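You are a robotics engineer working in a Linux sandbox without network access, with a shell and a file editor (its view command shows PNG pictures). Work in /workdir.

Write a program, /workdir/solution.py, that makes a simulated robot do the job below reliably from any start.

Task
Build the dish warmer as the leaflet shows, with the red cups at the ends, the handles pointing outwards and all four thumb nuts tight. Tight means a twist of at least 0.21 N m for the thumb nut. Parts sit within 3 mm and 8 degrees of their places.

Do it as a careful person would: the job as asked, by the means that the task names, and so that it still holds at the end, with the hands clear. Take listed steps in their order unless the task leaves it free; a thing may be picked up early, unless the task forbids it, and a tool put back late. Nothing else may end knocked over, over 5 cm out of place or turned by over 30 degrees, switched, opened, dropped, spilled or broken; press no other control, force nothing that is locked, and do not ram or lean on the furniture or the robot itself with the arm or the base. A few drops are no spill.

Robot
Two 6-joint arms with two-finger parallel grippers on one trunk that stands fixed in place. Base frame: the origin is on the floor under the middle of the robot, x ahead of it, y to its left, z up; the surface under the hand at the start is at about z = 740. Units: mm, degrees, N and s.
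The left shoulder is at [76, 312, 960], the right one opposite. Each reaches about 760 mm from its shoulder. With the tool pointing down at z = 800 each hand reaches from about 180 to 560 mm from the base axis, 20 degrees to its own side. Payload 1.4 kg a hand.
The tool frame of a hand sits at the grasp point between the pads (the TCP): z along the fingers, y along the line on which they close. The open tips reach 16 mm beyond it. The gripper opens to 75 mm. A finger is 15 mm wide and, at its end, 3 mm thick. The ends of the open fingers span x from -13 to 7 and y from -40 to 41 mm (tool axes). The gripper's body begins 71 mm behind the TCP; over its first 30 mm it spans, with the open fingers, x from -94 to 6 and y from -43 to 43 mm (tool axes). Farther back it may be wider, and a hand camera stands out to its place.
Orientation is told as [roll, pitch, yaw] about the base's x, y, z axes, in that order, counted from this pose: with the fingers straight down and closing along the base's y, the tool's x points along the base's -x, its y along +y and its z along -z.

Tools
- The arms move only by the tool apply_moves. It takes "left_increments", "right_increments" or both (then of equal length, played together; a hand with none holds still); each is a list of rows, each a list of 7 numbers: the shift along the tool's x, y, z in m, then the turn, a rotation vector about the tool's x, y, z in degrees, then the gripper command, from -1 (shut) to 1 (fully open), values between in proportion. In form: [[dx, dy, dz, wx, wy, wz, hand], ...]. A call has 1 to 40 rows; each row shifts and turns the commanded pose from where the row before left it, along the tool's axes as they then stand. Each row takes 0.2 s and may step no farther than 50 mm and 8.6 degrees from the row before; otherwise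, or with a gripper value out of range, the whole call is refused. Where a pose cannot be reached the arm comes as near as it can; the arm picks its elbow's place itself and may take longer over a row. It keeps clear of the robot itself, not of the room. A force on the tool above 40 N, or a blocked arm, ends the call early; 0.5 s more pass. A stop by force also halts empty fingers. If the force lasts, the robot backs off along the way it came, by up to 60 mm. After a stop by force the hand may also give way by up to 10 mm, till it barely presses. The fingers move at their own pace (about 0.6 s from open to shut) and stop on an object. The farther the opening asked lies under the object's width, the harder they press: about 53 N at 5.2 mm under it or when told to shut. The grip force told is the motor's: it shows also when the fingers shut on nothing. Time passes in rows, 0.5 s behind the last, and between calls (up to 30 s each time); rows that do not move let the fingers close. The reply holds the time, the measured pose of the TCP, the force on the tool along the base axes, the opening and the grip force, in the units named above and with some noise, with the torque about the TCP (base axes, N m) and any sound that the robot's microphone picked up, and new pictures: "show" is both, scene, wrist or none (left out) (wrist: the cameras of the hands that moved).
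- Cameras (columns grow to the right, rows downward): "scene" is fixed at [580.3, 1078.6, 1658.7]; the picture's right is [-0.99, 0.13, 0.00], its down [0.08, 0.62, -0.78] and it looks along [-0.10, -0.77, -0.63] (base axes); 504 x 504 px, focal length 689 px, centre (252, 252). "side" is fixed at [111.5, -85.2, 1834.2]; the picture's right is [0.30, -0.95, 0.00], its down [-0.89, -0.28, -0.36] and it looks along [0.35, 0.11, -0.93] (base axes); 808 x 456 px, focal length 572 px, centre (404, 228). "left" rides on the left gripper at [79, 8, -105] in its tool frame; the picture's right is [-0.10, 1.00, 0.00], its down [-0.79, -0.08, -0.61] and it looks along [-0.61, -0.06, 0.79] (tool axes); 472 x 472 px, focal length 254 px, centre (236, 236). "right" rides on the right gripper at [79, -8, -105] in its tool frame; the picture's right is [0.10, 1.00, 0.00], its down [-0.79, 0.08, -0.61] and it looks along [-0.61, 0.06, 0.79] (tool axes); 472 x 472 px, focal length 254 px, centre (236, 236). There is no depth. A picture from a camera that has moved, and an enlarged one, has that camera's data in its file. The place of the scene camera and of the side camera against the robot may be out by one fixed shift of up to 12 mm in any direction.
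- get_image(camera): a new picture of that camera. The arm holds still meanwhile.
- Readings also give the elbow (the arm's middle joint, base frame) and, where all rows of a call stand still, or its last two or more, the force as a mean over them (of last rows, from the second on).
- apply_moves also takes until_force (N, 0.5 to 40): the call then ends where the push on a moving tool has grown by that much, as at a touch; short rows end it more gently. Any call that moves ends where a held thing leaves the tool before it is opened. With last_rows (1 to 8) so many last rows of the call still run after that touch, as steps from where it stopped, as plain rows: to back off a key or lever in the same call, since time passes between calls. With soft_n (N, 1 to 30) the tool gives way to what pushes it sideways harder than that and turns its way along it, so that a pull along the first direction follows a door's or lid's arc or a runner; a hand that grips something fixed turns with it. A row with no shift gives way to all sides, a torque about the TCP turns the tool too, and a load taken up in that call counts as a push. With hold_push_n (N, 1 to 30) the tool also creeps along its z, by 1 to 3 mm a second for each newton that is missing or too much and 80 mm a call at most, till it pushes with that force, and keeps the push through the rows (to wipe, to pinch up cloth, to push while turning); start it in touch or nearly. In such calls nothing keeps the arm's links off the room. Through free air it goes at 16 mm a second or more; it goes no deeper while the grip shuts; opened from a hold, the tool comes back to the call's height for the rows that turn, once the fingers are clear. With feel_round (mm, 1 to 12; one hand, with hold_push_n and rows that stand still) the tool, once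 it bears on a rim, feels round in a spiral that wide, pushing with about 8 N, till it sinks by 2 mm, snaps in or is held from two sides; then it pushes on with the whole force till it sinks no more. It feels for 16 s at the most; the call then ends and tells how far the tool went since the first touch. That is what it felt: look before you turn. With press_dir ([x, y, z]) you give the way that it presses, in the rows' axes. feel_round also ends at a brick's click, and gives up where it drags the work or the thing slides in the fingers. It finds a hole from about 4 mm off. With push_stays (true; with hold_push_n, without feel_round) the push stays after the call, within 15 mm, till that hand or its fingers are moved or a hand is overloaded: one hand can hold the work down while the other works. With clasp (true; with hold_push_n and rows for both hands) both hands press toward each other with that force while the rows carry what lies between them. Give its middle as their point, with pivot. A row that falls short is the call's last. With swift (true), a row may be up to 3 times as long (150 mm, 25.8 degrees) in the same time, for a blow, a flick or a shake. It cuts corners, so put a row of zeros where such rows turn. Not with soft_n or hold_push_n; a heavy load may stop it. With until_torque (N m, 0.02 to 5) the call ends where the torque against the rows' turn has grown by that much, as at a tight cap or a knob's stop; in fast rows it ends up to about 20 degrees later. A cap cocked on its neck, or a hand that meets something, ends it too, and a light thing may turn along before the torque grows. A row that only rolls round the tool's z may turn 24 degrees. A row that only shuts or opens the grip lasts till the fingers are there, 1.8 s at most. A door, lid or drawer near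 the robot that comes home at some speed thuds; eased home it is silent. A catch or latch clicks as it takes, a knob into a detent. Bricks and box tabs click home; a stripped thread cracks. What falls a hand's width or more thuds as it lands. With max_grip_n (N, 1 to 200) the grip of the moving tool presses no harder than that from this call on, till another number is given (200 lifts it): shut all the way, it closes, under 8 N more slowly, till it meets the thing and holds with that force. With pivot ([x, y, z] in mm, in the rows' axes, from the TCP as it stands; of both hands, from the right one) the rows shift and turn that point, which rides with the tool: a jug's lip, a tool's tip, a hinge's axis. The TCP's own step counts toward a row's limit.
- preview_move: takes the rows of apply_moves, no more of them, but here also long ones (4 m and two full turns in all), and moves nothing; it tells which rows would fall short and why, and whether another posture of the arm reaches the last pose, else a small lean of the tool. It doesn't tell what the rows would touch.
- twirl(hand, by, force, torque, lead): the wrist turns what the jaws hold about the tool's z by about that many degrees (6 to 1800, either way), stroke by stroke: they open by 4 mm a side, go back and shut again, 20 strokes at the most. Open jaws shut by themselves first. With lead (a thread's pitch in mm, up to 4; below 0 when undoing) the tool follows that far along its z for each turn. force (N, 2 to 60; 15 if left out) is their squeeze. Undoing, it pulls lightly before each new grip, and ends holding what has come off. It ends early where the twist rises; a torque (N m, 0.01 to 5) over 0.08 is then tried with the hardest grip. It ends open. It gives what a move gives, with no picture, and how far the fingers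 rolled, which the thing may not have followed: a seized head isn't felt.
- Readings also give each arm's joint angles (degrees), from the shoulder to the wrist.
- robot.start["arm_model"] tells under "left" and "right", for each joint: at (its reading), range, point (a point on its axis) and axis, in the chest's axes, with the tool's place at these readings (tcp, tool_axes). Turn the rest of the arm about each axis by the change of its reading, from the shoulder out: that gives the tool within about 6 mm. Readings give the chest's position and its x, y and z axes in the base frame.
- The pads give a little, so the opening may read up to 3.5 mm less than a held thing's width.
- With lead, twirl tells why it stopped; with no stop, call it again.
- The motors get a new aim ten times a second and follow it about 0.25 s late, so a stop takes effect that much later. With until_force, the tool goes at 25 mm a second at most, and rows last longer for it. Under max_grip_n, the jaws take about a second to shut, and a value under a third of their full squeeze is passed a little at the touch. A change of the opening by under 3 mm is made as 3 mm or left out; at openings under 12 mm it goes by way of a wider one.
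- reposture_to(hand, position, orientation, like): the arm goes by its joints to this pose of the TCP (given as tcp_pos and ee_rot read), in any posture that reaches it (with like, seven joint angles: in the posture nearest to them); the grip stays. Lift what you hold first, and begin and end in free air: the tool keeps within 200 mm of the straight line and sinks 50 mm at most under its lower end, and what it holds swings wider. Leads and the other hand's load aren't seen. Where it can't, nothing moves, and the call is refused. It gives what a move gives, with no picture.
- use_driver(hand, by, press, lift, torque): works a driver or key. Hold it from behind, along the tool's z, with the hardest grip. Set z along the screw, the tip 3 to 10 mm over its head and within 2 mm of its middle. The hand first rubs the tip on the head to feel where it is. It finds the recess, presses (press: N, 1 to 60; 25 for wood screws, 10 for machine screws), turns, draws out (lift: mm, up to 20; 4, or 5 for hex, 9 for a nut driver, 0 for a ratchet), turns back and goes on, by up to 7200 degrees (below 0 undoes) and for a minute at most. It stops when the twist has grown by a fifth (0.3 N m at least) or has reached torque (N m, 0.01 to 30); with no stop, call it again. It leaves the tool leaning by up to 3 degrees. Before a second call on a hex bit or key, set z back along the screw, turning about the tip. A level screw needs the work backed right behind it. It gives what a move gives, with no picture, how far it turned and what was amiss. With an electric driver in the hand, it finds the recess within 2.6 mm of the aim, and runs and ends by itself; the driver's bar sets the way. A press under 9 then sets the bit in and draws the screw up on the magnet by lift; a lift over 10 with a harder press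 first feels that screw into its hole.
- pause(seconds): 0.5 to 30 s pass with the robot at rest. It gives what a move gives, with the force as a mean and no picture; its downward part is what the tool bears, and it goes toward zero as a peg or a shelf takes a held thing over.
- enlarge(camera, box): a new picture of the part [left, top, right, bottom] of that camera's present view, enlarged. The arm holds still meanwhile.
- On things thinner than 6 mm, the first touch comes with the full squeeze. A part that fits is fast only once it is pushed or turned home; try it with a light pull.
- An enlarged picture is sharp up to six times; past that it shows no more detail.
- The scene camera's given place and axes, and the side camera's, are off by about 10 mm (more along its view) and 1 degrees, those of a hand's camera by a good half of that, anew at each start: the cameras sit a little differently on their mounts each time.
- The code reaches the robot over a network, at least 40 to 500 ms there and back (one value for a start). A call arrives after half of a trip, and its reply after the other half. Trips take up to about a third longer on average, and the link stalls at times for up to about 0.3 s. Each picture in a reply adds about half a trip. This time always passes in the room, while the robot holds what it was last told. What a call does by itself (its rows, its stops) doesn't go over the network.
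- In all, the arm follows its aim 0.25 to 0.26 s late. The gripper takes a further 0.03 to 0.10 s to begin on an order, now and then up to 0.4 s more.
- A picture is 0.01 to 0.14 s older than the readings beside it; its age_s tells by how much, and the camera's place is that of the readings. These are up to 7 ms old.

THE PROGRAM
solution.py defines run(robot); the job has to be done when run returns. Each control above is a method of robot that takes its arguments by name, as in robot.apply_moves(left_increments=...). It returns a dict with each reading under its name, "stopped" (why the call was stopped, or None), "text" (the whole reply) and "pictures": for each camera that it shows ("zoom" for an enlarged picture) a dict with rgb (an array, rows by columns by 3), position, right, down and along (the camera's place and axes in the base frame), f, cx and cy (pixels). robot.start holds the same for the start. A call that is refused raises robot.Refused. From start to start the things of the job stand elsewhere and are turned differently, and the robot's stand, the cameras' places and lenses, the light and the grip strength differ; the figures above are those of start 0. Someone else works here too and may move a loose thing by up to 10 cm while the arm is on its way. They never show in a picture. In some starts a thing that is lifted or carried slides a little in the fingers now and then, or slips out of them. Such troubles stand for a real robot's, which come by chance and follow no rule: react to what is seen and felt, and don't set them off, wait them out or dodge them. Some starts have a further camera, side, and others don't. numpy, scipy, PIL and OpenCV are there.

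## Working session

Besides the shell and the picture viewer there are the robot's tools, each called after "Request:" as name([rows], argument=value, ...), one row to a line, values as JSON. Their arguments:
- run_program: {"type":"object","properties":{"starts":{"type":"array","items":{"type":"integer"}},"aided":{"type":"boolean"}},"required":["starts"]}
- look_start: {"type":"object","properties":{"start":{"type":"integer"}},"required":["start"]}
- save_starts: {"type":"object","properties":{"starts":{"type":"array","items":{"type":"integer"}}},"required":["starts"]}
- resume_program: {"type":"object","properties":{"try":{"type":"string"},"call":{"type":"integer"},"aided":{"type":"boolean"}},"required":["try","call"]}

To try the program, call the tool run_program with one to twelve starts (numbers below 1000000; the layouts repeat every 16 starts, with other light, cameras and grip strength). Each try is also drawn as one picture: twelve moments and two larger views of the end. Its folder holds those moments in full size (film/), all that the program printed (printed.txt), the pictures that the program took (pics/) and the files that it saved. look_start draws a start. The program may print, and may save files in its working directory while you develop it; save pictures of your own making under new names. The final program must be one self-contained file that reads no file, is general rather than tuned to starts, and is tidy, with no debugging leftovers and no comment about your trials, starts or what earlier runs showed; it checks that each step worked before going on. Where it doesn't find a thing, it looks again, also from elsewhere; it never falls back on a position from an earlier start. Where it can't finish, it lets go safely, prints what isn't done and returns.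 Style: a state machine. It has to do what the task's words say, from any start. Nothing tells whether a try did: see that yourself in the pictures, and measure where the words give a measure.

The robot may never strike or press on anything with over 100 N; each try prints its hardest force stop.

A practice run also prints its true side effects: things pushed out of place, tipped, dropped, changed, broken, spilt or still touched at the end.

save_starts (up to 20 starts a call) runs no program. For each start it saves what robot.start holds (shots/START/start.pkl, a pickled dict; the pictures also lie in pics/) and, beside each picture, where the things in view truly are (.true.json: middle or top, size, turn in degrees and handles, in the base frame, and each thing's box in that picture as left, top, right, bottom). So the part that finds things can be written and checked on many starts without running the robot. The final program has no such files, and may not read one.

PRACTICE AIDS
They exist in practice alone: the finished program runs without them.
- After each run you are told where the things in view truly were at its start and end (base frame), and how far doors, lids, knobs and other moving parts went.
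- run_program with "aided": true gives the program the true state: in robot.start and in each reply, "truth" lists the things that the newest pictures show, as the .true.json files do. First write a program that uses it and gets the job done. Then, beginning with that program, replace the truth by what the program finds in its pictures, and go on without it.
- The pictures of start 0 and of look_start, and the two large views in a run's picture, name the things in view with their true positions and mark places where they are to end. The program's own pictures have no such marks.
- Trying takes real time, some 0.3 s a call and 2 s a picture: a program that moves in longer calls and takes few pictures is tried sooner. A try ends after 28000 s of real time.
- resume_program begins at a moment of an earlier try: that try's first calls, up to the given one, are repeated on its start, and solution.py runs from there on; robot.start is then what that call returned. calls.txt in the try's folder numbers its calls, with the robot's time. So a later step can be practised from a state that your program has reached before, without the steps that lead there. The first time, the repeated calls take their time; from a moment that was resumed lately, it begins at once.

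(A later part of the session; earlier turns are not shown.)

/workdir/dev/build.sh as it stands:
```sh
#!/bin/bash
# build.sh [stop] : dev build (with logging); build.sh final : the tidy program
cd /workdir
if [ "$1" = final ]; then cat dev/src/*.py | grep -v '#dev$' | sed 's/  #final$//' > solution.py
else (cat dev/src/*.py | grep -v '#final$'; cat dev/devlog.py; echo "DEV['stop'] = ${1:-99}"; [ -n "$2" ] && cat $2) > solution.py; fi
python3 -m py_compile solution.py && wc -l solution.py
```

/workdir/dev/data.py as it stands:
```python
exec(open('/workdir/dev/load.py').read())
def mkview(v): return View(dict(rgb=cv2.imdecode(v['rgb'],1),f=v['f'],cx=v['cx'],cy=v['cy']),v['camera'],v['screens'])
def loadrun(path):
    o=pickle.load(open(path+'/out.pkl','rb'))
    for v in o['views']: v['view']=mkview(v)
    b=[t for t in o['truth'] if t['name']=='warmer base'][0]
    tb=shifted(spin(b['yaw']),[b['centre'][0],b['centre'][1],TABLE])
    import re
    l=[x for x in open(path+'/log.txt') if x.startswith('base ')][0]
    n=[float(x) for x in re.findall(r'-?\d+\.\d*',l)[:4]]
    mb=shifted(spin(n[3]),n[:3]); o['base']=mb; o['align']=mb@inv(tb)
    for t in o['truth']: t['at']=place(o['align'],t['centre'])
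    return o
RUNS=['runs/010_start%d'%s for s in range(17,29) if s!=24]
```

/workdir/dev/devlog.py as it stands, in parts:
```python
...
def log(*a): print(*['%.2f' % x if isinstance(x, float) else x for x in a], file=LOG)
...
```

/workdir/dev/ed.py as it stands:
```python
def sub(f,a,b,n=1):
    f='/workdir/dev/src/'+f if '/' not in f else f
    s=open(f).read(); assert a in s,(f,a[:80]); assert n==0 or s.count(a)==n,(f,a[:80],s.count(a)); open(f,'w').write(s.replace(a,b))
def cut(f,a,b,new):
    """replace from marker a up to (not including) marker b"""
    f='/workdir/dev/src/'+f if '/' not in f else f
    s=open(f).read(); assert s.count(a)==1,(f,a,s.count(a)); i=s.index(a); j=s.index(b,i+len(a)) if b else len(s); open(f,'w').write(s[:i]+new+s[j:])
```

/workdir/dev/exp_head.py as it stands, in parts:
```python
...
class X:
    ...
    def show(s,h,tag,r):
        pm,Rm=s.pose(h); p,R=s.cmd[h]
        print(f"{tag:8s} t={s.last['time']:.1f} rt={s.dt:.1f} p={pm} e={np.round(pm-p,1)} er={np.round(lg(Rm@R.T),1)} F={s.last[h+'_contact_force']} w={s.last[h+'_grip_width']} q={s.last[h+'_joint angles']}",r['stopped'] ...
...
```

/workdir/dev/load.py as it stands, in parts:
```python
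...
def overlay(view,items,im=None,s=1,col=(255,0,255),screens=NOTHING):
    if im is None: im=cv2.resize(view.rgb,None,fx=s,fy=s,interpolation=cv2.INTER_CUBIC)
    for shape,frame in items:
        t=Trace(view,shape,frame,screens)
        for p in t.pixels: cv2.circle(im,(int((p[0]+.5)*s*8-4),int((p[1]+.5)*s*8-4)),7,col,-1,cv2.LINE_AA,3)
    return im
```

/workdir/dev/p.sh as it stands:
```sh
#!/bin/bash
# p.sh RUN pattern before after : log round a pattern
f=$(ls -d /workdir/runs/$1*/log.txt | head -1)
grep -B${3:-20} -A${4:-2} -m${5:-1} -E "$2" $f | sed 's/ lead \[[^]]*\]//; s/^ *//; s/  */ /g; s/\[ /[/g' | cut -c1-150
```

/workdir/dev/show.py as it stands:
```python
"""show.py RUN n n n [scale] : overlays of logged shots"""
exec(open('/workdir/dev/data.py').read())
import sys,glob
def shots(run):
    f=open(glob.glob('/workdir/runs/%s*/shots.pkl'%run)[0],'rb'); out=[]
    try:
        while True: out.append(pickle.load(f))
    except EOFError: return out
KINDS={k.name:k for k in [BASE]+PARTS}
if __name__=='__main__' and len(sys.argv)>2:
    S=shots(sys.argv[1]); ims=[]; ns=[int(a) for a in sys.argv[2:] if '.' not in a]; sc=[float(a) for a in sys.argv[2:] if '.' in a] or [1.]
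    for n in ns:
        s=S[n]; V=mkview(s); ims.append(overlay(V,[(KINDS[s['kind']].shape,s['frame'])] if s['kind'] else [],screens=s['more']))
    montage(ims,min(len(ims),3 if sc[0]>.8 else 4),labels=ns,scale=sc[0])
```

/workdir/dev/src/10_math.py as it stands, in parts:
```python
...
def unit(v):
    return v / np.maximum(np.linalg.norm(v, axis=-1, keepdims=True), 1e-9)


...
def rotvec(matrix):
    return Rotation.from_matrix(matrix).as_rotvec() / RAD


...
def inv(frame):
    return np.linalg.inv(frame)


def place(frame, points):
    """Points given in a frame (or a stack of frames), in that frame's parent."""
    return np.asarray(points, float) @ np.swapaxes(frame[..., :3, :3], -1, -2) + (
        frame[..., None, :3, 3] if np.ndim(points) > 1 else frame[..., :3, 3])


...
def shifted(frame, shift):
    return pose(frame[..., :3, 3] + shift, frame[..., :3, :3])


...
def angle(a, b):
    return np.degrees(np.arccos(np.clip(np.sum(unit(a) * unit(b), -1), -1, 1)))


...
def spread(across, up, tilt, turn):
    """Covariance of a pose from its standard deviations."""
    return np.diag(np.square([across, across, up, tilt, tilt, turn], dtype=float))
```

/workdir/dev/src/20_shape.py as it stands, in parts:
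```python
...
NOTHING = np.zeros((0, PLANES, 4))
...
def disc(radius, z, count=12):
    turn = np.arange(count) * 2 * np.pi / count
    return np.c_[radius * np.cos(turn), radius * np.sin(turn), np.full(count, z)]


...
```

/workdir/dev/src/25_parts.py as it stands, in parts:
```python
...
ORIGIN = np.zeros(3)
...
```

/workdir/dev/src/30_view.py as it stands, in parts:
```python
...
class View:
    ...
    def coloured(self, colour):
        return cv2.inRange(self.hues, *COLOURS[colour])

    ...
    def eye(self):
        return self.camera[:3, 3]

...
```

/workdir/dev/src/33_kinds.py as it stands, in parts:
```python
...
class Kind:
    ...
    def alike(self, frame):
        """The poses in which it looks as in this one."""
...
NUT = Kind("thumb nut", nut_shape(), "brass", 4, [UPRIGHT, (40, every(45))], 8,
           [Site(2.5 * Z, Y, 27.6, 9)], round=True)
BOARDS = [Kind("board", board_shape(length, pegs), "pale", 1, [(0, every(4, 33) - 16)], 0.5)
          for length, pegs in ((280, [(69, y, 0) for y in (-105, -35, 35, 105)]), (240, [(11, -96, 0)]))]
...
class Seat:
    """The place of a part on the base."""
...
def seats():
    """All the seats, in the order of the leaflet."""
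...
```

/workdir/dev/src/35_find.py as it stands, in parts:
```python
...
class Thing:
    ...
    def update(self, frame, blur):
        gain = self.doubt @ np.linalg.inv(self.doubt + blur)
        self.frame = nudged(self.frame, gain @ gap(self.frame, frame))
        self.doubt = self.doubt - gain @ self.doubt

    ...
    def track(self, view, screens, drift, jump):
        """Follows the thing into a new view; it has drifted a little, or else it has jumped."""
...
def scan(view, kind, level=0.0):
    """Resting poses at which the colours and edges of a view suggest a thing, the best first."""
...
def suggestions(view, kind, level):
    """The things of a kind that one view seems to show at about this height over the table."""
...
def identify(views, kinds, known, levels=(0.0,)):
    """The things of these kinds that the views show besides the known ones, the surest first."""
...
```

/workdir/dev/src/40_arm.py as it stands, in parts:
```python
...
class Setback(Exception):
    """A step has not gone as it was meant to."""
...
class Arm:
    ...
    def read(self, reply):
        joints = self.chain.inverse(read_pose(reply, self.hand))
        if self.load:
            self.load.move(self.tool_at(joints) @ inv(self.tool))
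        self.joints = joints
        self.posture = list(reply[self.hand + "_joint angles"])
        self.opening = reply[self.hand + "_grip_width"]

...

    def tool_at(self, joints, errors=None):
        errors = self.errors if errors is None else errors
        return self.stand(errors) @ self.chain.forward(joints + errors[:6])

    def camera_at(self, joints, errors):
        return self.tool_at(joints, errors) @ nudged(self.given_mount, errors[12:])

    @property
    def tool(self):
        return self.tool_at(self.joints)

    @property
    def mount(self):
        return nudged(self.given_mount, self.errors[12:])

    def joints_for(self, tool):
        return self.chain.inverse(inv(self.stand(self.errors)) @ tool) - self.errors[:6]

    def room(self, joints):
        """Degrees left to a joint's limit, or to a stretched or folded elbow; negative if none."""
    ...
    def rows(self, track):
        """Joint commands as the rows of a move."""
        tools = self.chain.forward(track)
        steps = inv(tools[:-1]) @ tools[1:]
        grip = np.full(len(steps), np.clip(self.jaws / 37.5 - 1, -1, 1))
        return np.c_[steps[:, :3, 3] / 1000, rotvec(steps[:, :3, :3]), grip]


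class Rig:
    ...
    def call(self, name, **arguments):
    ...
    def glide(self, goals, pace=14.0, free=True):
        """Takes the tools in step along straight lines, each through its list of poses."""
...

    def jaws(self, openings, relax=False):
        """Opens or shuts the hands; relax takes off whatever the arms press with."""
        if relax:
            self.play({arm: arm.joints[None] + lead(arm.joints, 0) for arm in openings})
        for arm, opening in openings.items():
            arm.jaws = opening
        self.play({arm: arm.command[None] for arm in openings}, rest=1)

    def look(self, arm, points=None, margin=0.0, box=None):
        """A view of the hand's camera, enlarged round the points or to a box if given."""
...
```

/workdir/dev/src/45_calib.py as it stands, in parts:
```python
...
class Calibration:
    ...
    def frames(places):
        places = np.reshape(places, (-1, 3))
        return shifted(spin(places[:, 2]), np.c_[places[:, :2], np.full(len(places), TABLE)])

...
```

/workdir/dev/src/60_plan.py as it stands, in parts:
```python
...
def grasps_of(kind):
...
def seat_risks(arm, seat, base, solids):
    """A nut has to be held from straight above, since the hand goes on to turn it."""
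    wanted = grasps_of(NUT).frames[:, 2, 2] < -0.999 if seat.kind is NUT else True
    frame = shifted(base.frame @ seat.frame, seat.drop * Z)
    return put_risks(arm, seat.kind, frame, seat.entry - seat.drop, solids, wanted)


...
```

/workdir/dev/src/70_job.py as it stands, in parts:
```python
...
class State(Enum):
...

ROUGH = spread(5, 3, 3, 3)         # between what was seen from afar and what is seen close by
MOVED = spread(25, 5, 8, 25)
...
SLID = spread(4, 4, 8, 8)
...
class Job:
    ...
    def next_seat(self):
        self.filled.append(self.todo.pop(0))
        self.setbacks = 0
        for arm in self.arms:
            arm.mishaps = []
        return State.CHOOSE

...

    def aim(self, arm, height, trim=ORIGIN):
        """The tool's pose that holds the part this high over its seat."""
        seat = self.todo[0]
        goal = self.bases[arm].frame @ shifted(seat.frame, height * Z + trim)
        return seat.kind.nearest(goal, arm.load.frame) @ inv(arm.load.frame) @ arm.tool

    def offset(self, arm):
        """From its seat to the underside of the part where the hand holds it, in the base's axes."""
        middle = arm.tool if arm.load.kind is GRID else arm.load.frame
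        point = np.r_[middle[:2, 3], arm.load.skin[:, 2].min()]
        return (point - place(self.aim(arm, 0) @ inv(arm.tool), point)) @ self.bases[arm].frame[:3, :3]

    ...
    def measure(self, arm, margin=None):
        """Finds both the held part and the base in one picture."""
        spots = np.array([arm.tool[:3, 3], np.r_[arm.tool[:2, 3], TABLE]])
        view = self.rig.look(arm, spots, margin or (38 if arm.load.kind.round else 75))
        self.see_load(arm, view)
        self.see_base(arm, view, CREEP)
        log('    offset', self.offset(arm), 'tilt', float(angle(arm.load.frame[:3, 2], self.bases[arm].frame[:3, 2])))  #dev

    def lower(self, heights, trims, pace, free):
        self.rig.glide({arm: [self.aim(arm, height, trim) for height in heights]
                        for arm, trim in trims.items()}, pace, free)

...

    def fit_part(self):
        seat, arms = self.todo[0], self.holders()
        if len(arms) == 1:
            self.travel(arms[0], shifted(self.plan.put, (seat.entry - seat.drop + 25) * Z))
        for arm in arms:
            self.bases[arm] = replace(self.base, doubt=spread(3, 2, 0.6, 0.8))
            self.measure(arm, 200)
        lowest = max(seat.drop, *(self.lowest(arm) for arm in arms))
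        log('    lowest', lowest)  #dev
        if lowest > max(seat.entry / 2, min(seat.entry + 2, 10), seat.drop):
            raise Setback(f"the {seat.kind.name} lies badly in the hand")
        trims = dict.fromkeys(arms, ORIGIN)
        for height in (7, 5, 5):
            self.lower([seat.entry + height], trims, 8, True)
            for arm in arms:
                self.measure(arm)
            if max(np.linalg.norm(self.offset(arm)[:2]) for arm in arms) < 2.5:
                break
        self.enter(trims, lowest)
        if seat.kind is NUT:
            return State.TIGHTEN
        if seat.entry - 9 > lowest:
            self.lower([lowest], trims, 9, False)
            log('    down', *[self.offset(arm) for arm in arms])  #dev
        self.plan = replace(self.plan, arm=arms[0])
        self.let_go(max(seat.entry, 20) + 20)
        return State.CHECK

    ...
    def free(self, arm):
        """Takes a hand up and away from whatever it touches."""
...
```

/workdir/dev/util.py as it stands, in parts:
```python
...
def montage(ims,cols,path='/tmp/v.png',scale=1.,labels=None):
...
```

```bash
cd /workdir; cat > /tmp/e3.py <<'E'
exec(open('dev/ed.py').read())
A='40_arm.py'
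sub(A,'''        grip = np.full(len(steps), np.clip(self.jaws / 37.5 - 1, -1, 1))
        return np.c_[steps[:, :3, 3] / 1000, rotvec(steps[:, :3, :3]), grip]
''','''        return np.c_[steps[:, :3, 3] / 1000, rotvec(steps[:, :3, :3]), np.full(len(steps), self.grip)]
''')
sub(A,'''    def joints_for(self, tool):''','''    @property
    def grip(self):
        return float(np.clip(self.jaws / 37.5 - 1, -1, 1))

    def joints_for(self, tool):''')
sub(A,'''    def jaws(self, openings''','''    def roll(self, arm, to, pace=23.0, **limits):
        """Turns a hand about its own axis till its last joint is told this angle."""
        turn = arm.command[5] - to
        count = int(abs(turn) / pace) + 1
        arm.command = np.r_[arm.command[:5], to]
        rows = [[0, 0, 0, 0, 0, turn / count, arm.grip]] * count
        return self.call("apply_moves", **{arm.hand + "_increments": rows}, **limits)

    def jaws(self, openings''')
sub('60_plan.py','''    """A nut has to be held from straight above, since the hand goes on to turn it."""
    wanted = grasps_of(NUT).frames[:, 2, 2] < -0.999 if seat.kind is NUT else True
    frame = shifted(base.frame @ seat.frame, seat.drop * Z)
''','''    """A nut has to be held from straight above, with the wrist wound back to turn it."""
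    frame, wanted = shifted(base.frame @ seat.frame, seat.drop * Z), True
    if seat.kind is NUT:
        grasps = grasps_of(NUT).frames
        wanted = (grasps[:, 2, 2] < -0.999) & (arm.joints_for(NUT.alike(frame)[:, None] @ grasps)[..., 5] > 80)
''')
J='70_job.py'
cut(J,'    def lower(self','    def fit_part(','''    def lower(self, spots, trims, pace, free=False):
        """Takes the part through these places, which are given from its seat."""
        self.rig.glide({arm: [self.aim(arm, spot + trim) for spot in spots]
                        for arm, trim in trims.items()}, pace, free)

    def peck(self, trims, depth, stir):
        """Sets the part onto what takes it, presses on, and stirs it round by so many mm."""
        entry = self.todo[0].entry
        circles = list(np.tile(disc(stir, entry - depth, 8), (2, 1))) if stir else []
        self.lower([(entry + 4) * Z, (entry + 1) * Z, (entry - depth) * Z, *circles, (entry - depth) * Z], trims, 3)
        for arm in trims:
            self.measure(arm)

    def trim(self, arm, trim):
        """A better trim for a part that is stuck: the touch tells its true height, and so its distance."""
        offset = self.offset(arm)
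        sight = unit(arm.tool[:3, :3] @ (12 * Z - arm.mount[:3, 3])) @ self.bases[arm].frame[:3, :3]
        error = np.clip(offset[2], self.todo[0].entry - 2, self.todo[0].entry) - offset[2]
        offset += 0.7 * sight * np.clip(error / min(sight[2], -0.4), -6, 6)
        log('    stuck', offset, 'trim', trim)  #dev
        return np.clip(trim - 0.7 * offset * [1, 1, 0], -5, 5)

    def enter(self, trims, lowest):
        """Pecks again and again, ever more firmly, till the part is in."""
        seat = self.todo[0]
        inside = max(seat.entry - seat.bite, (seat.entry + lowest) / 2)
        for depth, stir in PECKS:
            self.peck(trims, depth, stir)
            stuck = [arm for arm in trims if self.offset(arm)[2] > inside]
            if not stuck:
                return
            trims.update({arm: self.trim(arm, trims[arm]) for arm in stuck})
        raise Setback(f"the {seat.kind.name} does not go into its seat")

''')
sub(J,'''    def aim(self, arm, height, trim=ORIGIN):
        """The tool's pose that holds the part this high over its seat."""
        seat = self.todo[0]
        goal = self.bases[arm].frame @ shifted(seat.frame, height * Z + trim)''','''    def aim(self, arm, spot=ORIGIN):
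        """The tool's pose that holds the part this far from its seat, in the base's axes."""
        seat = self.todo[0]
        goal = self.bases[arm].frame @ shifted(seat.frame, spot)''')
sub(J,'self.aim(arm, 0)','self.aim(arm)',0)
sub(J,'self.lower([seat.entry + height], trims, 8, True)','self.lower([(seat.entry + height) * Z], trims, 8, free=True)')
sub(J,'self.lower([lowest], trims, 9, False)','self.lower([lowest * Z], trims, 9)')
sub(J,'''        self.enter(trims, lowest)
        if seat.kind is NUT:
            return State.TIGHTEN
''','''        if seat.kind is NUT:
            return State.TIGHTEN
        self.enter(trims, lowest)
''')
sub(J,'''ROUGH = spread(5, 3, 3, 3) ''','''PECKS = [(9, 0), (12, 2.5), (14, 3), (16, 3.5), (12, 4.5), (18, 3), (20, 4), (14, 5), (20, 4)]

ROUGH = spread(5, 3, 3, 3) ''')
E
python3 /tmp/e3.py
cat > dev/x5.py <<'E'
def x_choose(self):
    if not DEV.get('began'):
        DEV['began'] = 1
        self.todo = [Seat(NUT, seats()[k].frame, 13.6, 10, 0.5) for k in (-1, -3)]
    return x_old(self)
x_old = Job.choose; Job.choose = x_choose
def x_tighten(self):
    arm = self.plan.arm; R = self.rig; trims = {arm: ORIGIN}
    def say(tag):
        L = R.last
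        log('  >>', tag, 't', L['time'], 'tcp', place(inv(self.bases[arm].frame @ self.todo[0].frame), arm.tool[:3, 3]), 'J6 %.1f lead %.1f' % (arm.joints[5], arm.command[5] - arm.joints[5]), 'F', L[arm.hand + '_contact_force'], 'T', L[arm.hand + '_wrist_torque'], 'w', arm.opening, L[arm.hand + '_grip_force'])
    for k in range(5):
        say('over')
        self.peck(trims, 10, 0); say('pecked')
        self.lower([*np.tile(disc(3, 3.6, 8), (2, 1)), 3.6 * Z], trims, 3); self.measure(arm); say('stirred')
        t = self.trim(arm, trims[arm])
        j6 = arm.joints[5]
        R.roll(arm, -108, 12); say('rolled'); self.measure(arm)
        z = arm.tool[2, 3]
        R.glide({arm: [shifted(arm.tool, 8 * Z)]}, 3, False); say('pulled'); self.measure(arm)
        if arm.tool[2, 3] - z < 4: break
        R.glide({arm: [shifted(arm.tool, 6 * Z)]}, 3, False); R.roll(arm, j6); self.measure(arm)
        trims[arm] = t
    else: return State.DONE
    nut = arm.load; arm.load = None
    R.glide({arm: [shifted(arm.tool, -2 * Z)]}, 3, False); say('eased')
    def see():
        view = R.look(arm, arm.tool[None, :3, 3], 30); nut.track(view, NOTHING, spread(1, 2, 1, 0.1), SLID)
        log('  >> nut', place(inv(self.bases[arm].frame @ self.todo[0].frame), nut.frame[:3, 3]), 'in tool', place(inv(arm.tool), nut.frame[:3, 3]))
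    if len(self.filled) == 0:
        R.jaws({arm: 38}); R.roll(arm, 60); see(); say('back')
        for by in (720, 1800, 1800, 1800):
            reply = R.call("twirl", hand=arm.hand, by=by, force=15, torque=0.3, lead=1.25)
            say('twirled'); see(); log('  >>', [l for l in reply['text'].split('\n') if not l.startswith(('left_', 'right_', 'chest'))])
            if reply['stopped']: break
    else:
        for k in range(24):
            R.jaws({arm: 38}); R.roll(arm, 108); say('back')
            if k % 3 == 0: see()
            arm.jaws = 0; R.call('apply_moves', max_grip_n=15, **{arm.hand + '_increments': [[0] * 6 + [-1]]})
            reply = R.roll(arm, -108, until_torque=0.15); say('stroke %d' % k)
            if reply['stopped']: break
        for k in range(3):
            R.jaws({arm: 38}); R.roll(arm, 60); see()
            arm.jaws = 0; R.call('apply_moves', max_grip_n=200, **{arm.hand + '_increments': [[0] * 6 + [-1]]})
            for j in range(4): R.roll(arm, arm.command[5] - 1); say('twist')
    arm.command, arm.jaws = arm.joints, arm.opening
    self.free(arm)
    return self.next_seat()
Job.tighten = x_tighten
E
dev/build.sh 20 dev/x5.py
```

```text
2254 solution.py
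```

Request:
run_program(starts=[13,14])

```text
start 13: the program ran to its end; ended at 427 s after 234 calls; force stops 0; side effects: dw base is still touched; picture: runs/027_start13/film.png
truly, at the start (base frame, mm): warmer base middle [474.0, -11.0, 792.0], turned -90.0 degrees; top grid middle [651.0, -10.0, 746.0], turned -92.0 degrees; candle cup middle [380.0, 361.0, 750.0], turned -56.0 degrees; tea light middle [536.0, 440.0, 756.0], turned -90.0 degrees; candle cup middle [424.0, 463.0, 756.0], turned 20.0 degrees; tea light middle [536.0, 370.0, 756.0], turned -90.0 degrees; candle cup middle [464.0, 230.0, 758.0], turned -90.0 degrees; tea light middle [508.0, 309.0, 756.0], turned -167.0 degrees; candle cup middle [399.0, 265.0, 750.0], turned -2.0 degrees; tea light middle [536.0, 230.0, 756.0], turned -90.0 degrees; china pillar middle [594.0, 412.0, 775.0], turned -89.0 degrees; china pillar middle [466.0, 388.0, 775.0], turned -165.0 degrees; china pillar middle [667.0, 287.0, 749.0], turned 87.0 degrees; china pillar middle [609.0, 206.0, 775.0], turned -160.0 degrees; wooden handle middle [558.0, -235.0, 756.0], turned -90.0 degrees; wooden handle middle [558.0, -328.0, 756.0], turned -90.0 degrees
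truly, at the end (base frame, mm): warmer base middle [343.0, -34.0, 792.0], turned -90.0 degrees; top grid middle [651.0, -10.0, 746.0], turned -92.0 degrees; candle cup middle [380.0, 361.0, 750.0], turned -56.0 degrees; tea light middle [536.0, 440.0, 756.0], turned -90.0 degrees; candle cup middle [424.0, 463.0, 756.0], turned 20.0 degrees; tea light middle [536.0, 370.0, 756.0], turned -90.0 degrees; candle cup middle [464.0, 230.0, 758.0], turned -90.0 degrees; tea light middle [508.0, 309.0, 756.0], turned -167.0 degrees; candle cup middle [399.0, 265.0, 750.0], turned -2.0 degrees; tea light middle [536.0, 230.0, 756.0], turned -90.0 degrees; china pillar middle [594.0, 412.0, 775.0], turned -89.0 degrees; china pillar middle [466.0, 388.0, 775.0], turned -165.0 degrees; china pillar middle [667.0, 287.0, 749.0], turned 87.0 degrees; china pillar middle [609.0, 206.0, 775.0], turned -160.0 degrees; wooden handle middle [558.0, -235.0, 756.0], turned -90.0 degrees; wooden handle middle [558.0, -328.0, 756.0], turned -90.0 degrees

start 14: the program ran to its end; ended at 419 s after 230 calls; force stops 0; side effects: dw nut2 is still touched; picture: runs/027_start14/film.png
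truly, at the start (base frame, mm): warmer base middle [469.0, -46.0, 792.0], turned -86.0 degrees; top grid middle [640.0, -56.0, 746.0], turned -85.0 degrees; candle cup middle [367.0, 295.0, 750.0], turned 32.0 degrees; tea light middle [530.0, 431.0, 754.0], turned 152.0 degrees; candle cup middle [423.0, 390.0, 756.0], turned 70.0 degrees; tea light middle [550.0, 327.0, 756.0], turned 97.0 degrees; candle cup middle [393.0, 198.0, 750.0], turned -57.0 degrees; tea light middle [536.0, 250.0, 756.0], turned -90.0 degrees; candle cup middle [464.0, 250.0, 758.0], turned -90.0 degrees; tea light middle [560.0, 191.0, 756.0], turned -38.0 degrees; china pillar middle [593.0, 390.0, 775.0], turned -90.0 degrees; china pillar middle [616.0, 342.0, 775.0], turned 173.0 degrees; china pillar middle [637.0, 195.0, 767.0], turned 115.0 degrees; china pillar middle [616.0, 154.0, 775.0], turned -137.0 degrees; wooden handle middle [563.0, -284.0, 756.0], turned -91.0 degrees; wooden handle middle [561.0, -377.0, 756.0], turned -91.0 degrees
truly, at the end (base frame, mm): warmer base middle [324.0, -51.0, 792.0], turned -96.0 degrees; top grid middle [640.0, -56.0, 746.0], turned -85.0 degrees; candle cup middle [367.0, 295.0, 750.0], turned 32.0 degrees; tea light middle [530.0, 431.0, 754.0], turned 152.0 degrees; candle cup middle [423.0, 390.0, 756.0], turned 70.0 degrees; tea light middle [550.0, 327.0, 756.0], turned 97.0 degrees; candle cup middle [393.0, 198.0, 750.0], turned -57.0 degrees; tea light middle [536.0, 250.0, 756.0], turned -90.0 degrees; candle cup middle [464.0, 250.0, 758.0], turned -90.0 degrees; tea light middle [560.0, 191.0, 756.0], turned -38.0 degrees; china pillar middle [593.0, 390.0, 775.0], turned -90.0 degrees; china pillar middle [616.0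, 342.0, 775.0], turned 173.0 degrees; china pillar middle [637.0, 195.0, 767.0], turned 115.0 degrees; china pillar middle [616.0, 154.0, 775.0], turned -137.0 degrees; wooden handle middle [563.0, -284.0, 756.0], turned -91.0 degrees; wooden handle middle [561.0, -377.0, 756.0], turned -91.0 degrees
```

```bash
cd /workdir; for s in 13 14; do echo "=== $s"; grep -E '^(SETBACK|CRASH|  plan|  >>|    !!|    offset|    stuck|    in hand|    gripped|== T)' runs/027_start$s/log.txt | sed 's/  */ /g; s/\[ /[/g' | cut -c1-170 | head -64; done
```

```text
=== 13
 gripped [7.6, 7.5] 8
 plan thumb nut right 0.04 direct [457. -346. 747.] lean 0/0 put [304. -145. 861.]
 gripped [0.0] 27.60
SETBACK the fingers have missed the thumb nut
 plan thumb nut right 0.23 direct [455. -286. 747.] lean 0/0 put [304. -145. 861.]
 gripped [26.7] 27.60
 in hand [2.37 0.12 12.36] [0. -0.01 -1. ]
 in hand [2.38 0.05 12.5 ] [-0. -0.01 -1. ]
 offset [-4.55 -1.3 41.3 ] tilt 0.54
 in hand [2.38 0.01 12.47] [-0. -0.01 -1. ]
 offset [-1.92 -0.82 19.68] tilt 0.19
== TIGHTEN call 140 t 254.90 cpu 41.68
 >> over t 254.90 tcp [0.3 -0.24 32.16] J6 102.0 lead -0.8 F [-0.1, 1.7, 1.7] T [-0.14, 0.04, -0.09] w 26.70 57.10
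 in hand [2.35 0.01 12.49] [-0. -0. -1.]
 offset [-0.77 -0.29 6.85] tilt 0.15
 >> pecked t 258.10 tcp [1.45 0.24 19.35] J6 101.5 lead -0.8 F [-0.8, 0.8, 7.0] T [-0.23, -0.09, -0.13] w 26.70 57.40
 in hand [2.29 0.01 12.35] [0. -0. -1.]
 offset [-1.04 -0.33 7.11] tilt 0.23
 >> stirred t 263.50 tcp [1.25 0.26 19.44] J6 101.2 lead 0.8 F [-7.0, -3.5, 1.3] T [0.17, -0.44, 0.02] w 26.70 57.40
 stuck [-3.43 -0.93 10.25] trim [0. 0. 0.]
 >> rolled t 265.10 tcp [1.27 0.13 19.3 ] J6 114.3 lead -222.3 F [1.0, -0.2, 3.2] T [0.03, -0.76, 0.13] w 26.90 56.80
 in hand [2.2 -0.02 12.18] [0. -0.01 -1. ]
 offset [-0.73 -0.47 7.81] tilt 1.63
SETBACK an arm has fallen short of its way
 plan thumb nut right 0.42 direct [359. -299. 747.] lean 0/0 put [304. -145. 861.]
 gripped [26.7] 27.60
 in hand [-0.8 -0.04 13.92] [0. 0.02 -1. ]
 in hand [-0.73 -0.02 14.03] [-0. 0.02 -1. ]
 offset [-20.35 -2.24 38.23] tilt 0.86
 in hand [-0.82 -0.04 14.06] [-0.01 0.02 -1. ]
 offset [-3.13 -1.16 20.79] tilt 0.34
 in hand [-0.85 -0.05 14.09] [-0.01 0.02 -1. ]
 offset [-0. -0.87 17.7 ] tilt 0.26
== TIGHTEN call 169 t 301.80 cpu 43.93
 >> over t 301.80 tcp [-0.86 -1.49 31.78] J6 83.1 lead -0.8 F [-1.5, 1.1, 1.7] T [-0.1, 0.06, -0.11] w 26.70 56.90
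 in hand [-0.91 -0.07 14.16] [-0.01 0.01 -1. ]
 offset [0. -0.12 6.36] tilt 0.23
 >> pecked t 305.00 tcp [-0.89 -0.65 20.51] J6 82.8 lead -0.7 F [1.5, 2.0, 7.1] T [-0.3, -0.06, -0.09] w 26.70 56.80
 in hand [-0.95 -0.05 14.1 ] [-0.01 0.01 -1. ]
 offset [-0.09 -0.21 6.41] tilt 0.28
 >> stirred t 310.30 tcp [-0.86 -0.77 20.51] J6 82.7 lead 0.8 F [-3.6, -2.0, 0.5] T [-0.03, -0.05, 0.06] w 26.70 56.90
 stuck [-2.36 -1.51 9.7 ] trim [0. 0. 0.]
 >> rolled t 312.20 tcp [-1.28 0.18 20.22] J6 115.0 lead -223.0 F [1.1, 0.8, 3.0] T [-0.15, -0.67, 0.11] w 26.70 56.80
 in hand [-1. -0.09 13.97] [-0. 0.01 -1. ]
 offset [-0.3 -0.5 7.28] tilt 1.51
SETBACK an arm has fallen short of its way
 plan thumb nut right 0.28 relay [470. -376. 758.] lean 0/0 put [240. -75. 760.]
 gripped [26.2] 27.60
 in hand [-0.19 -0.02 13.53] [-0.02 0. -1. ]
 plan thumb nut left 0.21 direct [240. -76. 747.] lean 0/0 put [304. -145. 861.]
 gripped [26.8] 27.60
 in hand [1.89 0.04 14.41] [-0.01 0.01 -1. ]
 in hand [1.81 0.08 14.57] [-0.01 0.01 -1. ]
 offset [-30.47 4.93 39.49] tilt 1.00
 in hand [1.73 0.01 14.72] [-0.01 0.01 -1. ]
 offset [-2.16 5.22 16.29] tilt 3.17
 in hand [1.68 0.02 14.79] [-0.01 0.01 -1. ]
 offset [0.91 5.82 14.9 ] tilt 3.67
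 in hand [1.67 0.02 14.81] [-0.02 0.01 -1. ]
 offset [2.31 3.35 14.43] tilt 3.55
== TIGHTEN call 214 t 383.10 cpu 47.28
 >> over t 383.10 tcp [0.26 3.73 29.25] J6 101.6 lead 0.5 F [-1.9, 5.7, -0.7] T [-0.03, -0.08, -0.06] w 26.80 57.10
 in hand [1.61 -0. 14.85] [-0.02 0.01 -1. ]
 offset [3.51 3.41 14.15] tilt 3.76
=== 14
 gripped [7.8, 7.8] 8
 plan thumb nut right 0.04 direct [456. -277. 755.] lean 0/0 put [300. -154. 861.]
 gripped [26.4] 27.60
 in hand [-0.52 -0.09 12.11] [-0.02 0.01 -1. ]
 in hand [-0.66 -0.07 12.07] [-0.02 0.01 -1. ]
 offset [-1.15 1.68 41.58] tilt 1.00
 in hand [-0.84 -0.06 12.12] [-0.02 0. -1. ]
 offset [2.02 -0.18 19.52] tilt 0.44
== TIGHTEN call 115 t 212.80 cpu 32.92
 >> over t 212.80 tcp [0.88 -0.64 31.61] J6 92.7 lead 0.8 F [0.4, -0.6, 1.9] T [0.0, 0.11, 0.06] w 26.40 55.30
 in hand [-0.87 -0.05 12.09] [-0.02 0. -1. ]
 offset [0.89 0.03 13.57] tilt 0.22
 >> pecked t 216.20 tcp [-0.22 -0.34 25.63] J6 93.0 lead 0.6 F [1.6, -2.0, 12.6] T [-0.18, 0.05, 0.03] w 26.40 55.70
 in hand [-1. 0.01 11.98] [-0.02 0. -1. ]
 offset [-0.53 -0.17 6.76] tilt 0.52
 >> stirred t 221.80 tcp [-1.54 -0.77 18.73] J6 93.6 lead 0.4 F [-5.6, -5.3, 2.2] T [0.07, -0.16, 0.02] w 26.40 55.80
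 stuck [-2.56 -1.21 10.15] trim [0. 0. 0.]
 >> rolled t 223.50 tcp [-1.65 0.43 18.87] J6 115.5 lead -223.5 F [1.1, -0.8, 3.6] T [-0.01, -0.56, 0.09] w 26.40 55.70
 in hand [-1.16 -0.05 11.84] [-0.02 0. -1. ]
 offset [-0.52 -0.37 7.62] tilt 0.89
SETBACK an arm has fallen short of its way
 plan thumb nut right 0.24 direct [376. -239. 747.] lean 0/0 put [300. -154. 861.]
 gripped [26.7] 27.60
 in hand [0.69 -0.02 13.94] [-0.01 0.01 -1. ]
 in hand [0.72 -0.01 14.01] [-0.01 0.01 -1. ]
 offset [-21.59 16.96 36.41] tilt 0.70
 in hand [0.67 -0.03 14.02] [-0.01 0.01 -1. ]
 offset [0.33 -2.13 18.26] tilt 0.61
== TIGHTEN call 142 t 257.70 cpu 34.50
 >> over t 257.70 tcp [0.69 -1.88 32.3 ] J6 89.3 lead -0.7 F [4.8, 3.4, -0.1] T [0.0, 0.1, -0.07] w 26.70 55.40
 in hand [0.65 -0.04 14.12] [-0.01 0.01 -1. ]
 offset [-0.49 -0.43 7.08] tilt 0.19
 >> pecked t 260.90 tcp [0.02 -0.25 21.21] J6 89.0 lead -0.8 F [-0.5, 0.2, 7.1] T [-0.18, 0.02, -0.06] w 26.70 55.70
 in hand [0.56 -0.02 14.08] [-0.01 0.01 -1. ]
 offset [-0.46 -0.35 6.83] tilt 0.43
 >> stirred t 266.40 tcp [0.02 -0.44 20.92] J6 89.3 lead 0.5 F [-6.2, -2.5, 3.8] T [0.03, -0.03, 0.03] w 26.70 55.40
 stuck [-2.35 -1.52 10.17] trim [0. 0. 0.]
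 >> rolled t 268.10 tcp [0.18 0.09 20.93] J6 114.4 lead -222.4 F [1.0, -1.6, 6.3] T [0.02, -0.51, 0.09] w 26.70 55.90
 in hand [0.46 -0.03 14.02] [-0.01 0.01 -1. ]
 offset [-0.46 -0.43 7.71] tilt 0.62
SETBACK an arm has fallen short of its way
 plan thumb nut right 0.43 direct [480. -166. 747.] lean 0/0 put [300. -154. 861.]
 gripped [26.7] 27.60
 in hand [-1.6 0.02 14.68] [0. 0.03 -1. ]
 in hand [-1.61 0. 14.77] [0. 0.03 -1. ]
 offset [-28.35 27.46 35.1 ] tilt 2.09
 in hand [-1.59 0. 14.73] [0. 0.03 -1. ]
 offset [-0.89 -2.43 19.17] tilt 0.36
 in hand [-1.57 -0. 14.71] [0. 0.03 -1. ]
 offset [-0.42 -1.04 18.15] tilt 0.24
== TIGHTEN call 171 t 310.50 cpu 36.19
 >> over t 310.50 tcp [-1.92 -1.64 32.86] J6 102.8 lead -0.7 F [-2.2, 0.6, 1.2] T [0.0, 0.06, -0.06] w 26.70 56.60
 in hand [-1.56 -0.01 14.71] [0. 0.03 -1. ]
 offset [0.25 -2.05 13.69] tilt 0.35
 >> pecked t 313.60 tcp [-1.21 -2.61 28.39] J6 101.9 lead -0.1 F [-1.8, -1.6, 13.9] T [-0.18, 0.1, -0.08] w 26.70 56.40
 in hand [-1.61 -0.02 14.62] [0. 0.02 -1. ]
 offset [-1.17 -0.67 7.05] tilt 0.18
 >> stirred t 319.40 tcp [-2.6 -1.32 21.68] J6 102.5 lead 0.2 F [-4.1, -2.2, 2.5] T [0.15, -0.15, -0.07] w 26.40 56.10
 stuck [-3.12 -1.32 10.24] trim [0. 0. 0.]
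 >> rolled t 320.80 tcp [-2.88 -0.71 21.71] J6 114.9 lead -222.9 F [1.0, -0.2, 5.3] T [-0.09, -0.32, 0.08] w 26.40 56.00
 in hand [-1.57 -0.04 14.56] [0.01 0.02 -1. ]
 offset [-1.06 -0.63 7.65] tilt 0.98
SETBACK an arm has fallen short of its way
 plan thumb nut right 0.62 direct [344. -256. 747.] lean 0/0 put [300. -154. 861.]
```

```bash
cd /workdir; grep found runs/027_start13/log.txt | cut -c1-100 | grep -v 'cup\|light\|pillar'; dev/p.sh 027_start13 SETBACK 12 8; echo; dev/p.sh 027_start14 SETBACK 0 12
```

```text
  found board 0.69 [524. 357. 748.] tilt 0 head 0
  found thumb nut 0.82 [ 455. -286.  747.] tilt 0 head -0
  found snuffer 0.82 [ 498. -404.  752.] tilt 0 head 0
  found thumb nut 0.80 [ 457. -346.  747.] tilt 0 head -0
  found grid 0.77 [653.  -7. 746.] tilt 0 head 88
  found handle 0.77 [ 563. -308.  745.] tilt 0 head -89
  found handle 0.76 [ 561. -214.  745.] tilt 0 head -90
  found thumb nut 0.65 [ 436. -212.  747.] tilt 0 head -0
  found thumb nut 0.59 [ 424. -431.  748.] tilt 8 head -0
  found thumb nut 0.61 [ 425. -431.  748.] tilt 10 head -0
  found thumb nut 0.63 [ 425. -431.  748.] tilt 10 head -0
left 5 free miss [1.89 -0.33 1.52 -0.24 -0.16 0.1 ] F [0.1, -0.2, -3.5] w 17.60
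right 5 free miss [0.57 -0.14 0.91 0.06 -0.19 0. ] F [-1.1, -0.1, -4.3] w 17.50
track base sup 0.78 seen 0.77 [-1.07 -0.23 -1.92 0.2 0.11 -0.13] #36
== CHOOSE call 114 t 207.70 cpu 39.33
plan thumb nut right 0.04 direct [457. -346. 747.] lean 0/0 put [304. -145. 861.]
== PICK call 114 t 207.70 cpu 39.72
left 15 free miss [-0.17 -0.33 -0.12 0.31 0.29 -0.15] F [0.3, -1.2, -2.4] w 17.60
right 10 free miss [0.24 1.16 0.25 0.54 -0.03 -0.19] F [-6.5, 0.2, 0.1] w 41.50
track thumb nut sup 0.64 seen 1.00 [-3.18 -0.12 6.52 0. -0.07 0.01] #37
right 4 free miss [0.04 1.14 -1. -0.05 0.09 0.21] F [1.0, 0.0, 1.9] w 41.50
right 2 touch miss [1.17 -0.49 0.08 0.04 -0.11 -0.09] F [-0.6, 0.3, 3.1] w 41.50
gripped [0.0] 27.60
SETBACK the fingers have missed the thumb nut
== RECOVER call 120 t 221.90 cpu 39.98
right 7 touch miss [-0.14 0.2 0.46 -0. -0.1 -0. ] F [-1.4, 0.5, -2.6] w 8.00
== CHOOSE call 125 t 228.70 cpu 39.99
== SEARCH call 125 t 228.70 cpu 39.99
right 11 free miss [-1.52 2.89 -0.08 0.46 0.23 0.21] F [-3.0, -6.5, 0.0] w 0.00
searched thumb nut [(np.float64(0.66), array([475., -382., 753.]), 1)]
right 21 free miss [2.73 -2.73 0.56 -0.22 -0.62 -0.11] F [-9.7, 3.0, -1.6] w 0.00
searched thumb nut [(np.float64(0.67), array([470., -376., 758.]), 1)]

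SETBACK an arm has fallen short of its way
== RECOVER call 122 t 224.80 cpu 33.43
right 6 touch miss [1.94 4.85 -29.67 0.43 0.87 -0.21] F [2.9, 6.0, -21.3] w 26.40
== CHOOSE call 125 t 229.10 cpu 33.45
== SET_DOWN call 125 t 229.10 cpu 33.46
right 15 free miss [0.39 1.22 -2.34 0.06 0.42 0.31] F [-5.1, -0.4, 0.0] w 26.70
track thumb nut sup 0.72 seen 0.83 [-0.12 -0.2 -1.53 -4.09 -7.34 -0.01] #42
right 6 touch miss [0.62 0.78 2.53 0.2 -0.51 0.05] F [-1.9, -0.2, 5.7] w 26.40
right 4 free miss [1.02 0.67 0.55 0.05 -0.4 0. ] F [-0.3, 0.2, -3.3] w 36.60
== CHOOSE call 131 t 240.60 cpu 33.68
plan thumb nut right 0.24 direct [376. -239. 747.] lean 0/0 put [300. -154. 861.]
== PICK call 131 t 240.60 cpu 33.96
right 4 free miss [-1.19 -1.32 -3.95 -0.34 0.43 -0.12] F [-5.0, -2.1, -0.3] w 41.50
```

```bash
cd /workdir; python3 dev/show.py 027_start13 37 38 39; cp /tmp/v.png /tmp/v1.png; grep -n 'track thumb' runs/027_start13/log.txt | head -8
```

```text
119:    track thumb nut sup 0.64 seen 1.00 [-3.18 -0.12  6.52  0.   -0.07  0.01] #37
136:    track thumb nut sup 0.73 seen 1.00 [-2.02  0.81  7.19  0.5  -0.47 -0.  ] #40
141:    track thumb nut sup 0.65 seen 0.83 [ 0.55  0.64  0.96 -0.15 -0.51  0.01] #41
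145:    track thumb nut sup 0.76 seen 0.83 [-0.13 -0.18 -0.5   0.47  0.46 -0.01] #42
151:    track thumb nut sup 0.78 seen 0.83 [-0.08  0.02  0.08  0.08  0.47 -0.  ] #44
158:    track thumb nut sup 0.77 seen 0.83 [ 0.02 -0.1  -0.1  -0.1   0.11  0.01] #46
164:    track thumb nut sup 0.75 seen 0.83 [-0.01  0.01  0.38 -0.34  0.02  0.  ] #48
171:    track thumb nut sup 0.77 seen 0.83 [-0.01  0.01  0.46 -0.36 -0.65 -0.01] #50
```

View /tmp/v1.png

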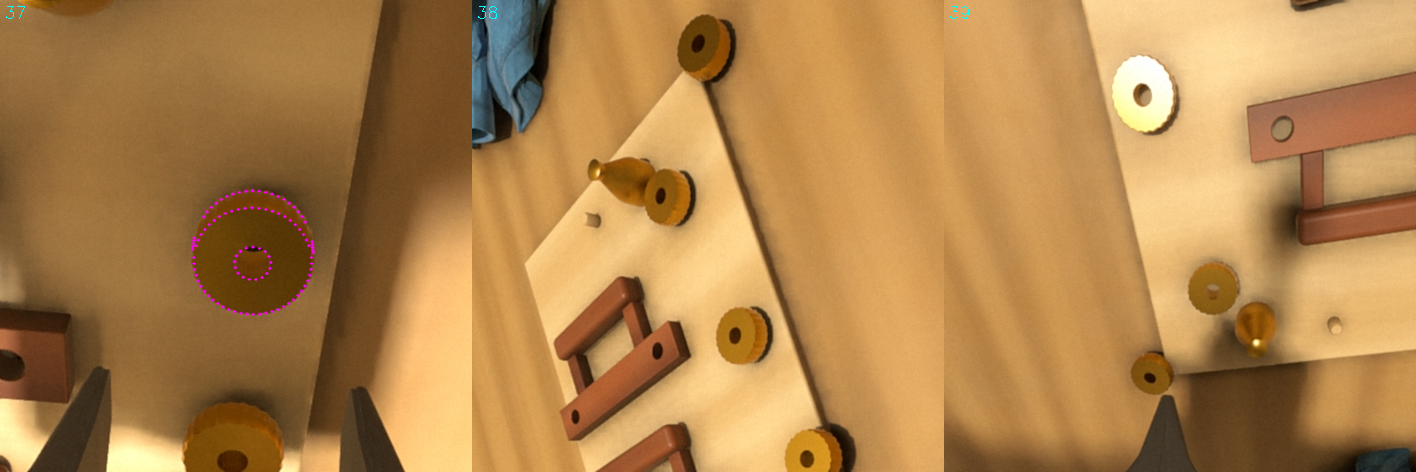

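```bash
cd /workdir; cat > dev/t_board.py <<'E'
import sys; A=sys.argv[1:]; sys.argv=sys.argv[:1]
exec(open('/workdir/dev/show.py').read())
S=shots(A[0]); VV=[mkview(s) for s in S if s['tag']=='survey']
k=BOARDS[int(A[1])]; ims=[]
for i,V in enumerate(VV):
    sg=suggestions(V,k,0.0); sc=scan(V,k)
    print(i,[(round(t.merit,2),t.frame[:3,3].round()) for t in sg],[f[:2,3].round() for f in sc[:3]])
    if V.eye[1]*(1 if A[1]=='0' else -1)>0 and len(ims)<8:
        im=overlay(V,[(k.shape,f) for f in sc[:1]]); m=V.coloured('pale')>0; im=im.copy(); im[m,2]=np.minimum(255,im[m,2].astype(int)+70); ims.append(im)
print([(t.merit,t.frame[:3,3]) for t in identify(VV,[k],[])])
montage(ims,4,scale=.75)
E
python3 dev/t_board.py 027_start13 1 | cut -c1-200
```

```text
0 [(0.87, array([ 530., -315.,  747.])), (np.float64(0.54), array([ 529., -244.,  748.]))] [array([ 529., -320.]), array([ 528., -245.]), array([ 531., -389.])]
1 [] [array([578.,  28.]), array([603., -43.]), array([ 499., -129.])]
2 [] [array([ 721., -379.]), array([ 696., -630.]), array([ 534., -556.])]
3 [(0.69, array([ 529., -389.,  748.])), (0.63, array([ 529., -316.,  747.])), (0.57, array([ 529., -363.,  748.])), (np.float64(0.52), array([ 531., -418.,  747.])), (np.float64(0.56), array([635., -
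4 [] [array([ 521., -297.]), array([ 534., -429.]), array([ 518., -268.])]
5 [] [array([ 521., -298.]), array([ 496., -106.]), array([ 509., -185.])]
6 [(np.float64(0.67), array([ 634., -123.,  747.])), (0.65, array([632.,  28., 748.])), (0.64, array([633.,  -3., 748.]))] [array([522., 276.]), array([578., -52.]), array([532., -13.])]
7 [(0.82, array([524., 358., 745.])), (0.67, array([524., 296., 747.])), (np.float64(0.57), array([524., 239., 746.]))] [array([523., 357.]), array([521., 293.]), array([523., 238.])]
8 [(0.53, array([332., 319., 748.])), (0.6, array([524., 369., 747.])), (np.float64(0.51), array([332., 364., 746.])), (0.69, array([523., 322., 749.])), (0.53, array([524., 270., 748.])), (0.57, arra
9 [] [array([588., 358.]), array([708., 353.]), array([564., 367.])]
10 [] [array([520., 323.]), array([495.,  57.]), array([515., 271.])]
11 [(np.float64(0.67), array([519., 354., 749.]))] [array([517., 353.]), array([520., 325.]), array([327., 325.])]
12 [(np.float64(0.6), array([632., -18., 749.])), (np.float64(0.65), array([632., -45., 749.])), (np.float64(0.62), array([631.,  27., 749.]))] [array([632., -18.]), array([631., -46.]), array([632., 
13 [(0.68, array([525., 314., 746.])), (0.62, array([524., 350., 748.])), (0.55, array([525., 236., 746.]))] [array([524., 313.]), array([334., 342.]), array([525., 349.])]
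14 [(0.64, array([524., 315., 745.])), (0.58, array([524., 286., 746.]))] [array([333., 363.]), array([522., 315.]), array([333., 315.])]
15 [] [array([563., 359.]), array([592., 359.]), array([520., 521.])]
16 [] [array([244.,   1.]), array([307., -24.]), array([244.,  29.])]
17 [(0.65, array([523., 290., 747.])), (0.68, array([523., 333., 747.])), (0.6, array([523., 377., 747.]))] [array([520., 291.]), array([521., 328.]), array([520., 376.])]
18 [(np.float64(0.52), array([ 529., -329.,  747.]))] [array([ 482., -679.]), array([ 524., -183.]), array([ 696., -601.])]
19 [(np.float64(0.54), array([634., -45., 749.]))] [array([611.,   2.]), array([609.,  28.]), array([539.,   1.])]
20 [] [array([ 441., -542.]), array([ 581., -316.]), array([ 516., -559.])]
21 [(0.67, array([ 530., -314.,  747.])), (0.63, array([ 530., -345.,  747.])), (0.53, array([ 531., -438.,  747.]))] [array([ 530., -314.]), array([538., -68.]), array([ 531., -407.])]
22 [(0.81, array([ 526., -301.,  748.])), (0.66, array([ 527., -328.,  747.])), (np.float64(0.63), array([ 527., -376.,  748.])), (0.66, array([ 526., -279.,  748.]))] [array([ 525., -301.]), array([ 
23 [] [array([245., -16.]), array([307.,  24.]), array([311., -42.])]
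24 [] [array([ 241., -583.]), array([ 240., -556.]), array([ 243., -415.])]
25 [] [array([ 327., -311.]), array([ 328., -338.]), array([ 329., -369.])]
26 [(np.float64(0.68), array([ 527., -314.,  750.]))] [array([ 524., -315.]), array([ 553., -316.]), array([ 680., -584.])]
27 [(np.float64(0.71), array([ 529., -316.,  748.]))] [array([537., -78.]), array([598., -51.]), array([635., -46.])]
28 [] [array([321., 316.]), array([323., 343.]), array([319., 223.])]
29 [] [array([230., 515.]), array([258., 516.]), array([303., 515.])]
30 [(np.float64(0.75), array([525., 317., 747.])), (0.53, array([525., 268., 747.]))] [array([576.,  32.]), array([600.,  37.]), array([637.,  -0.])]
31 [(np.float64(0.75), array([524., 356., 748.]))] [array([524., 356.]), array([467., 355.]), array([724., 301.])]
[(np.float64(0.7324097686705747), array([ 529.08, -314.91,  746.77]))]
```

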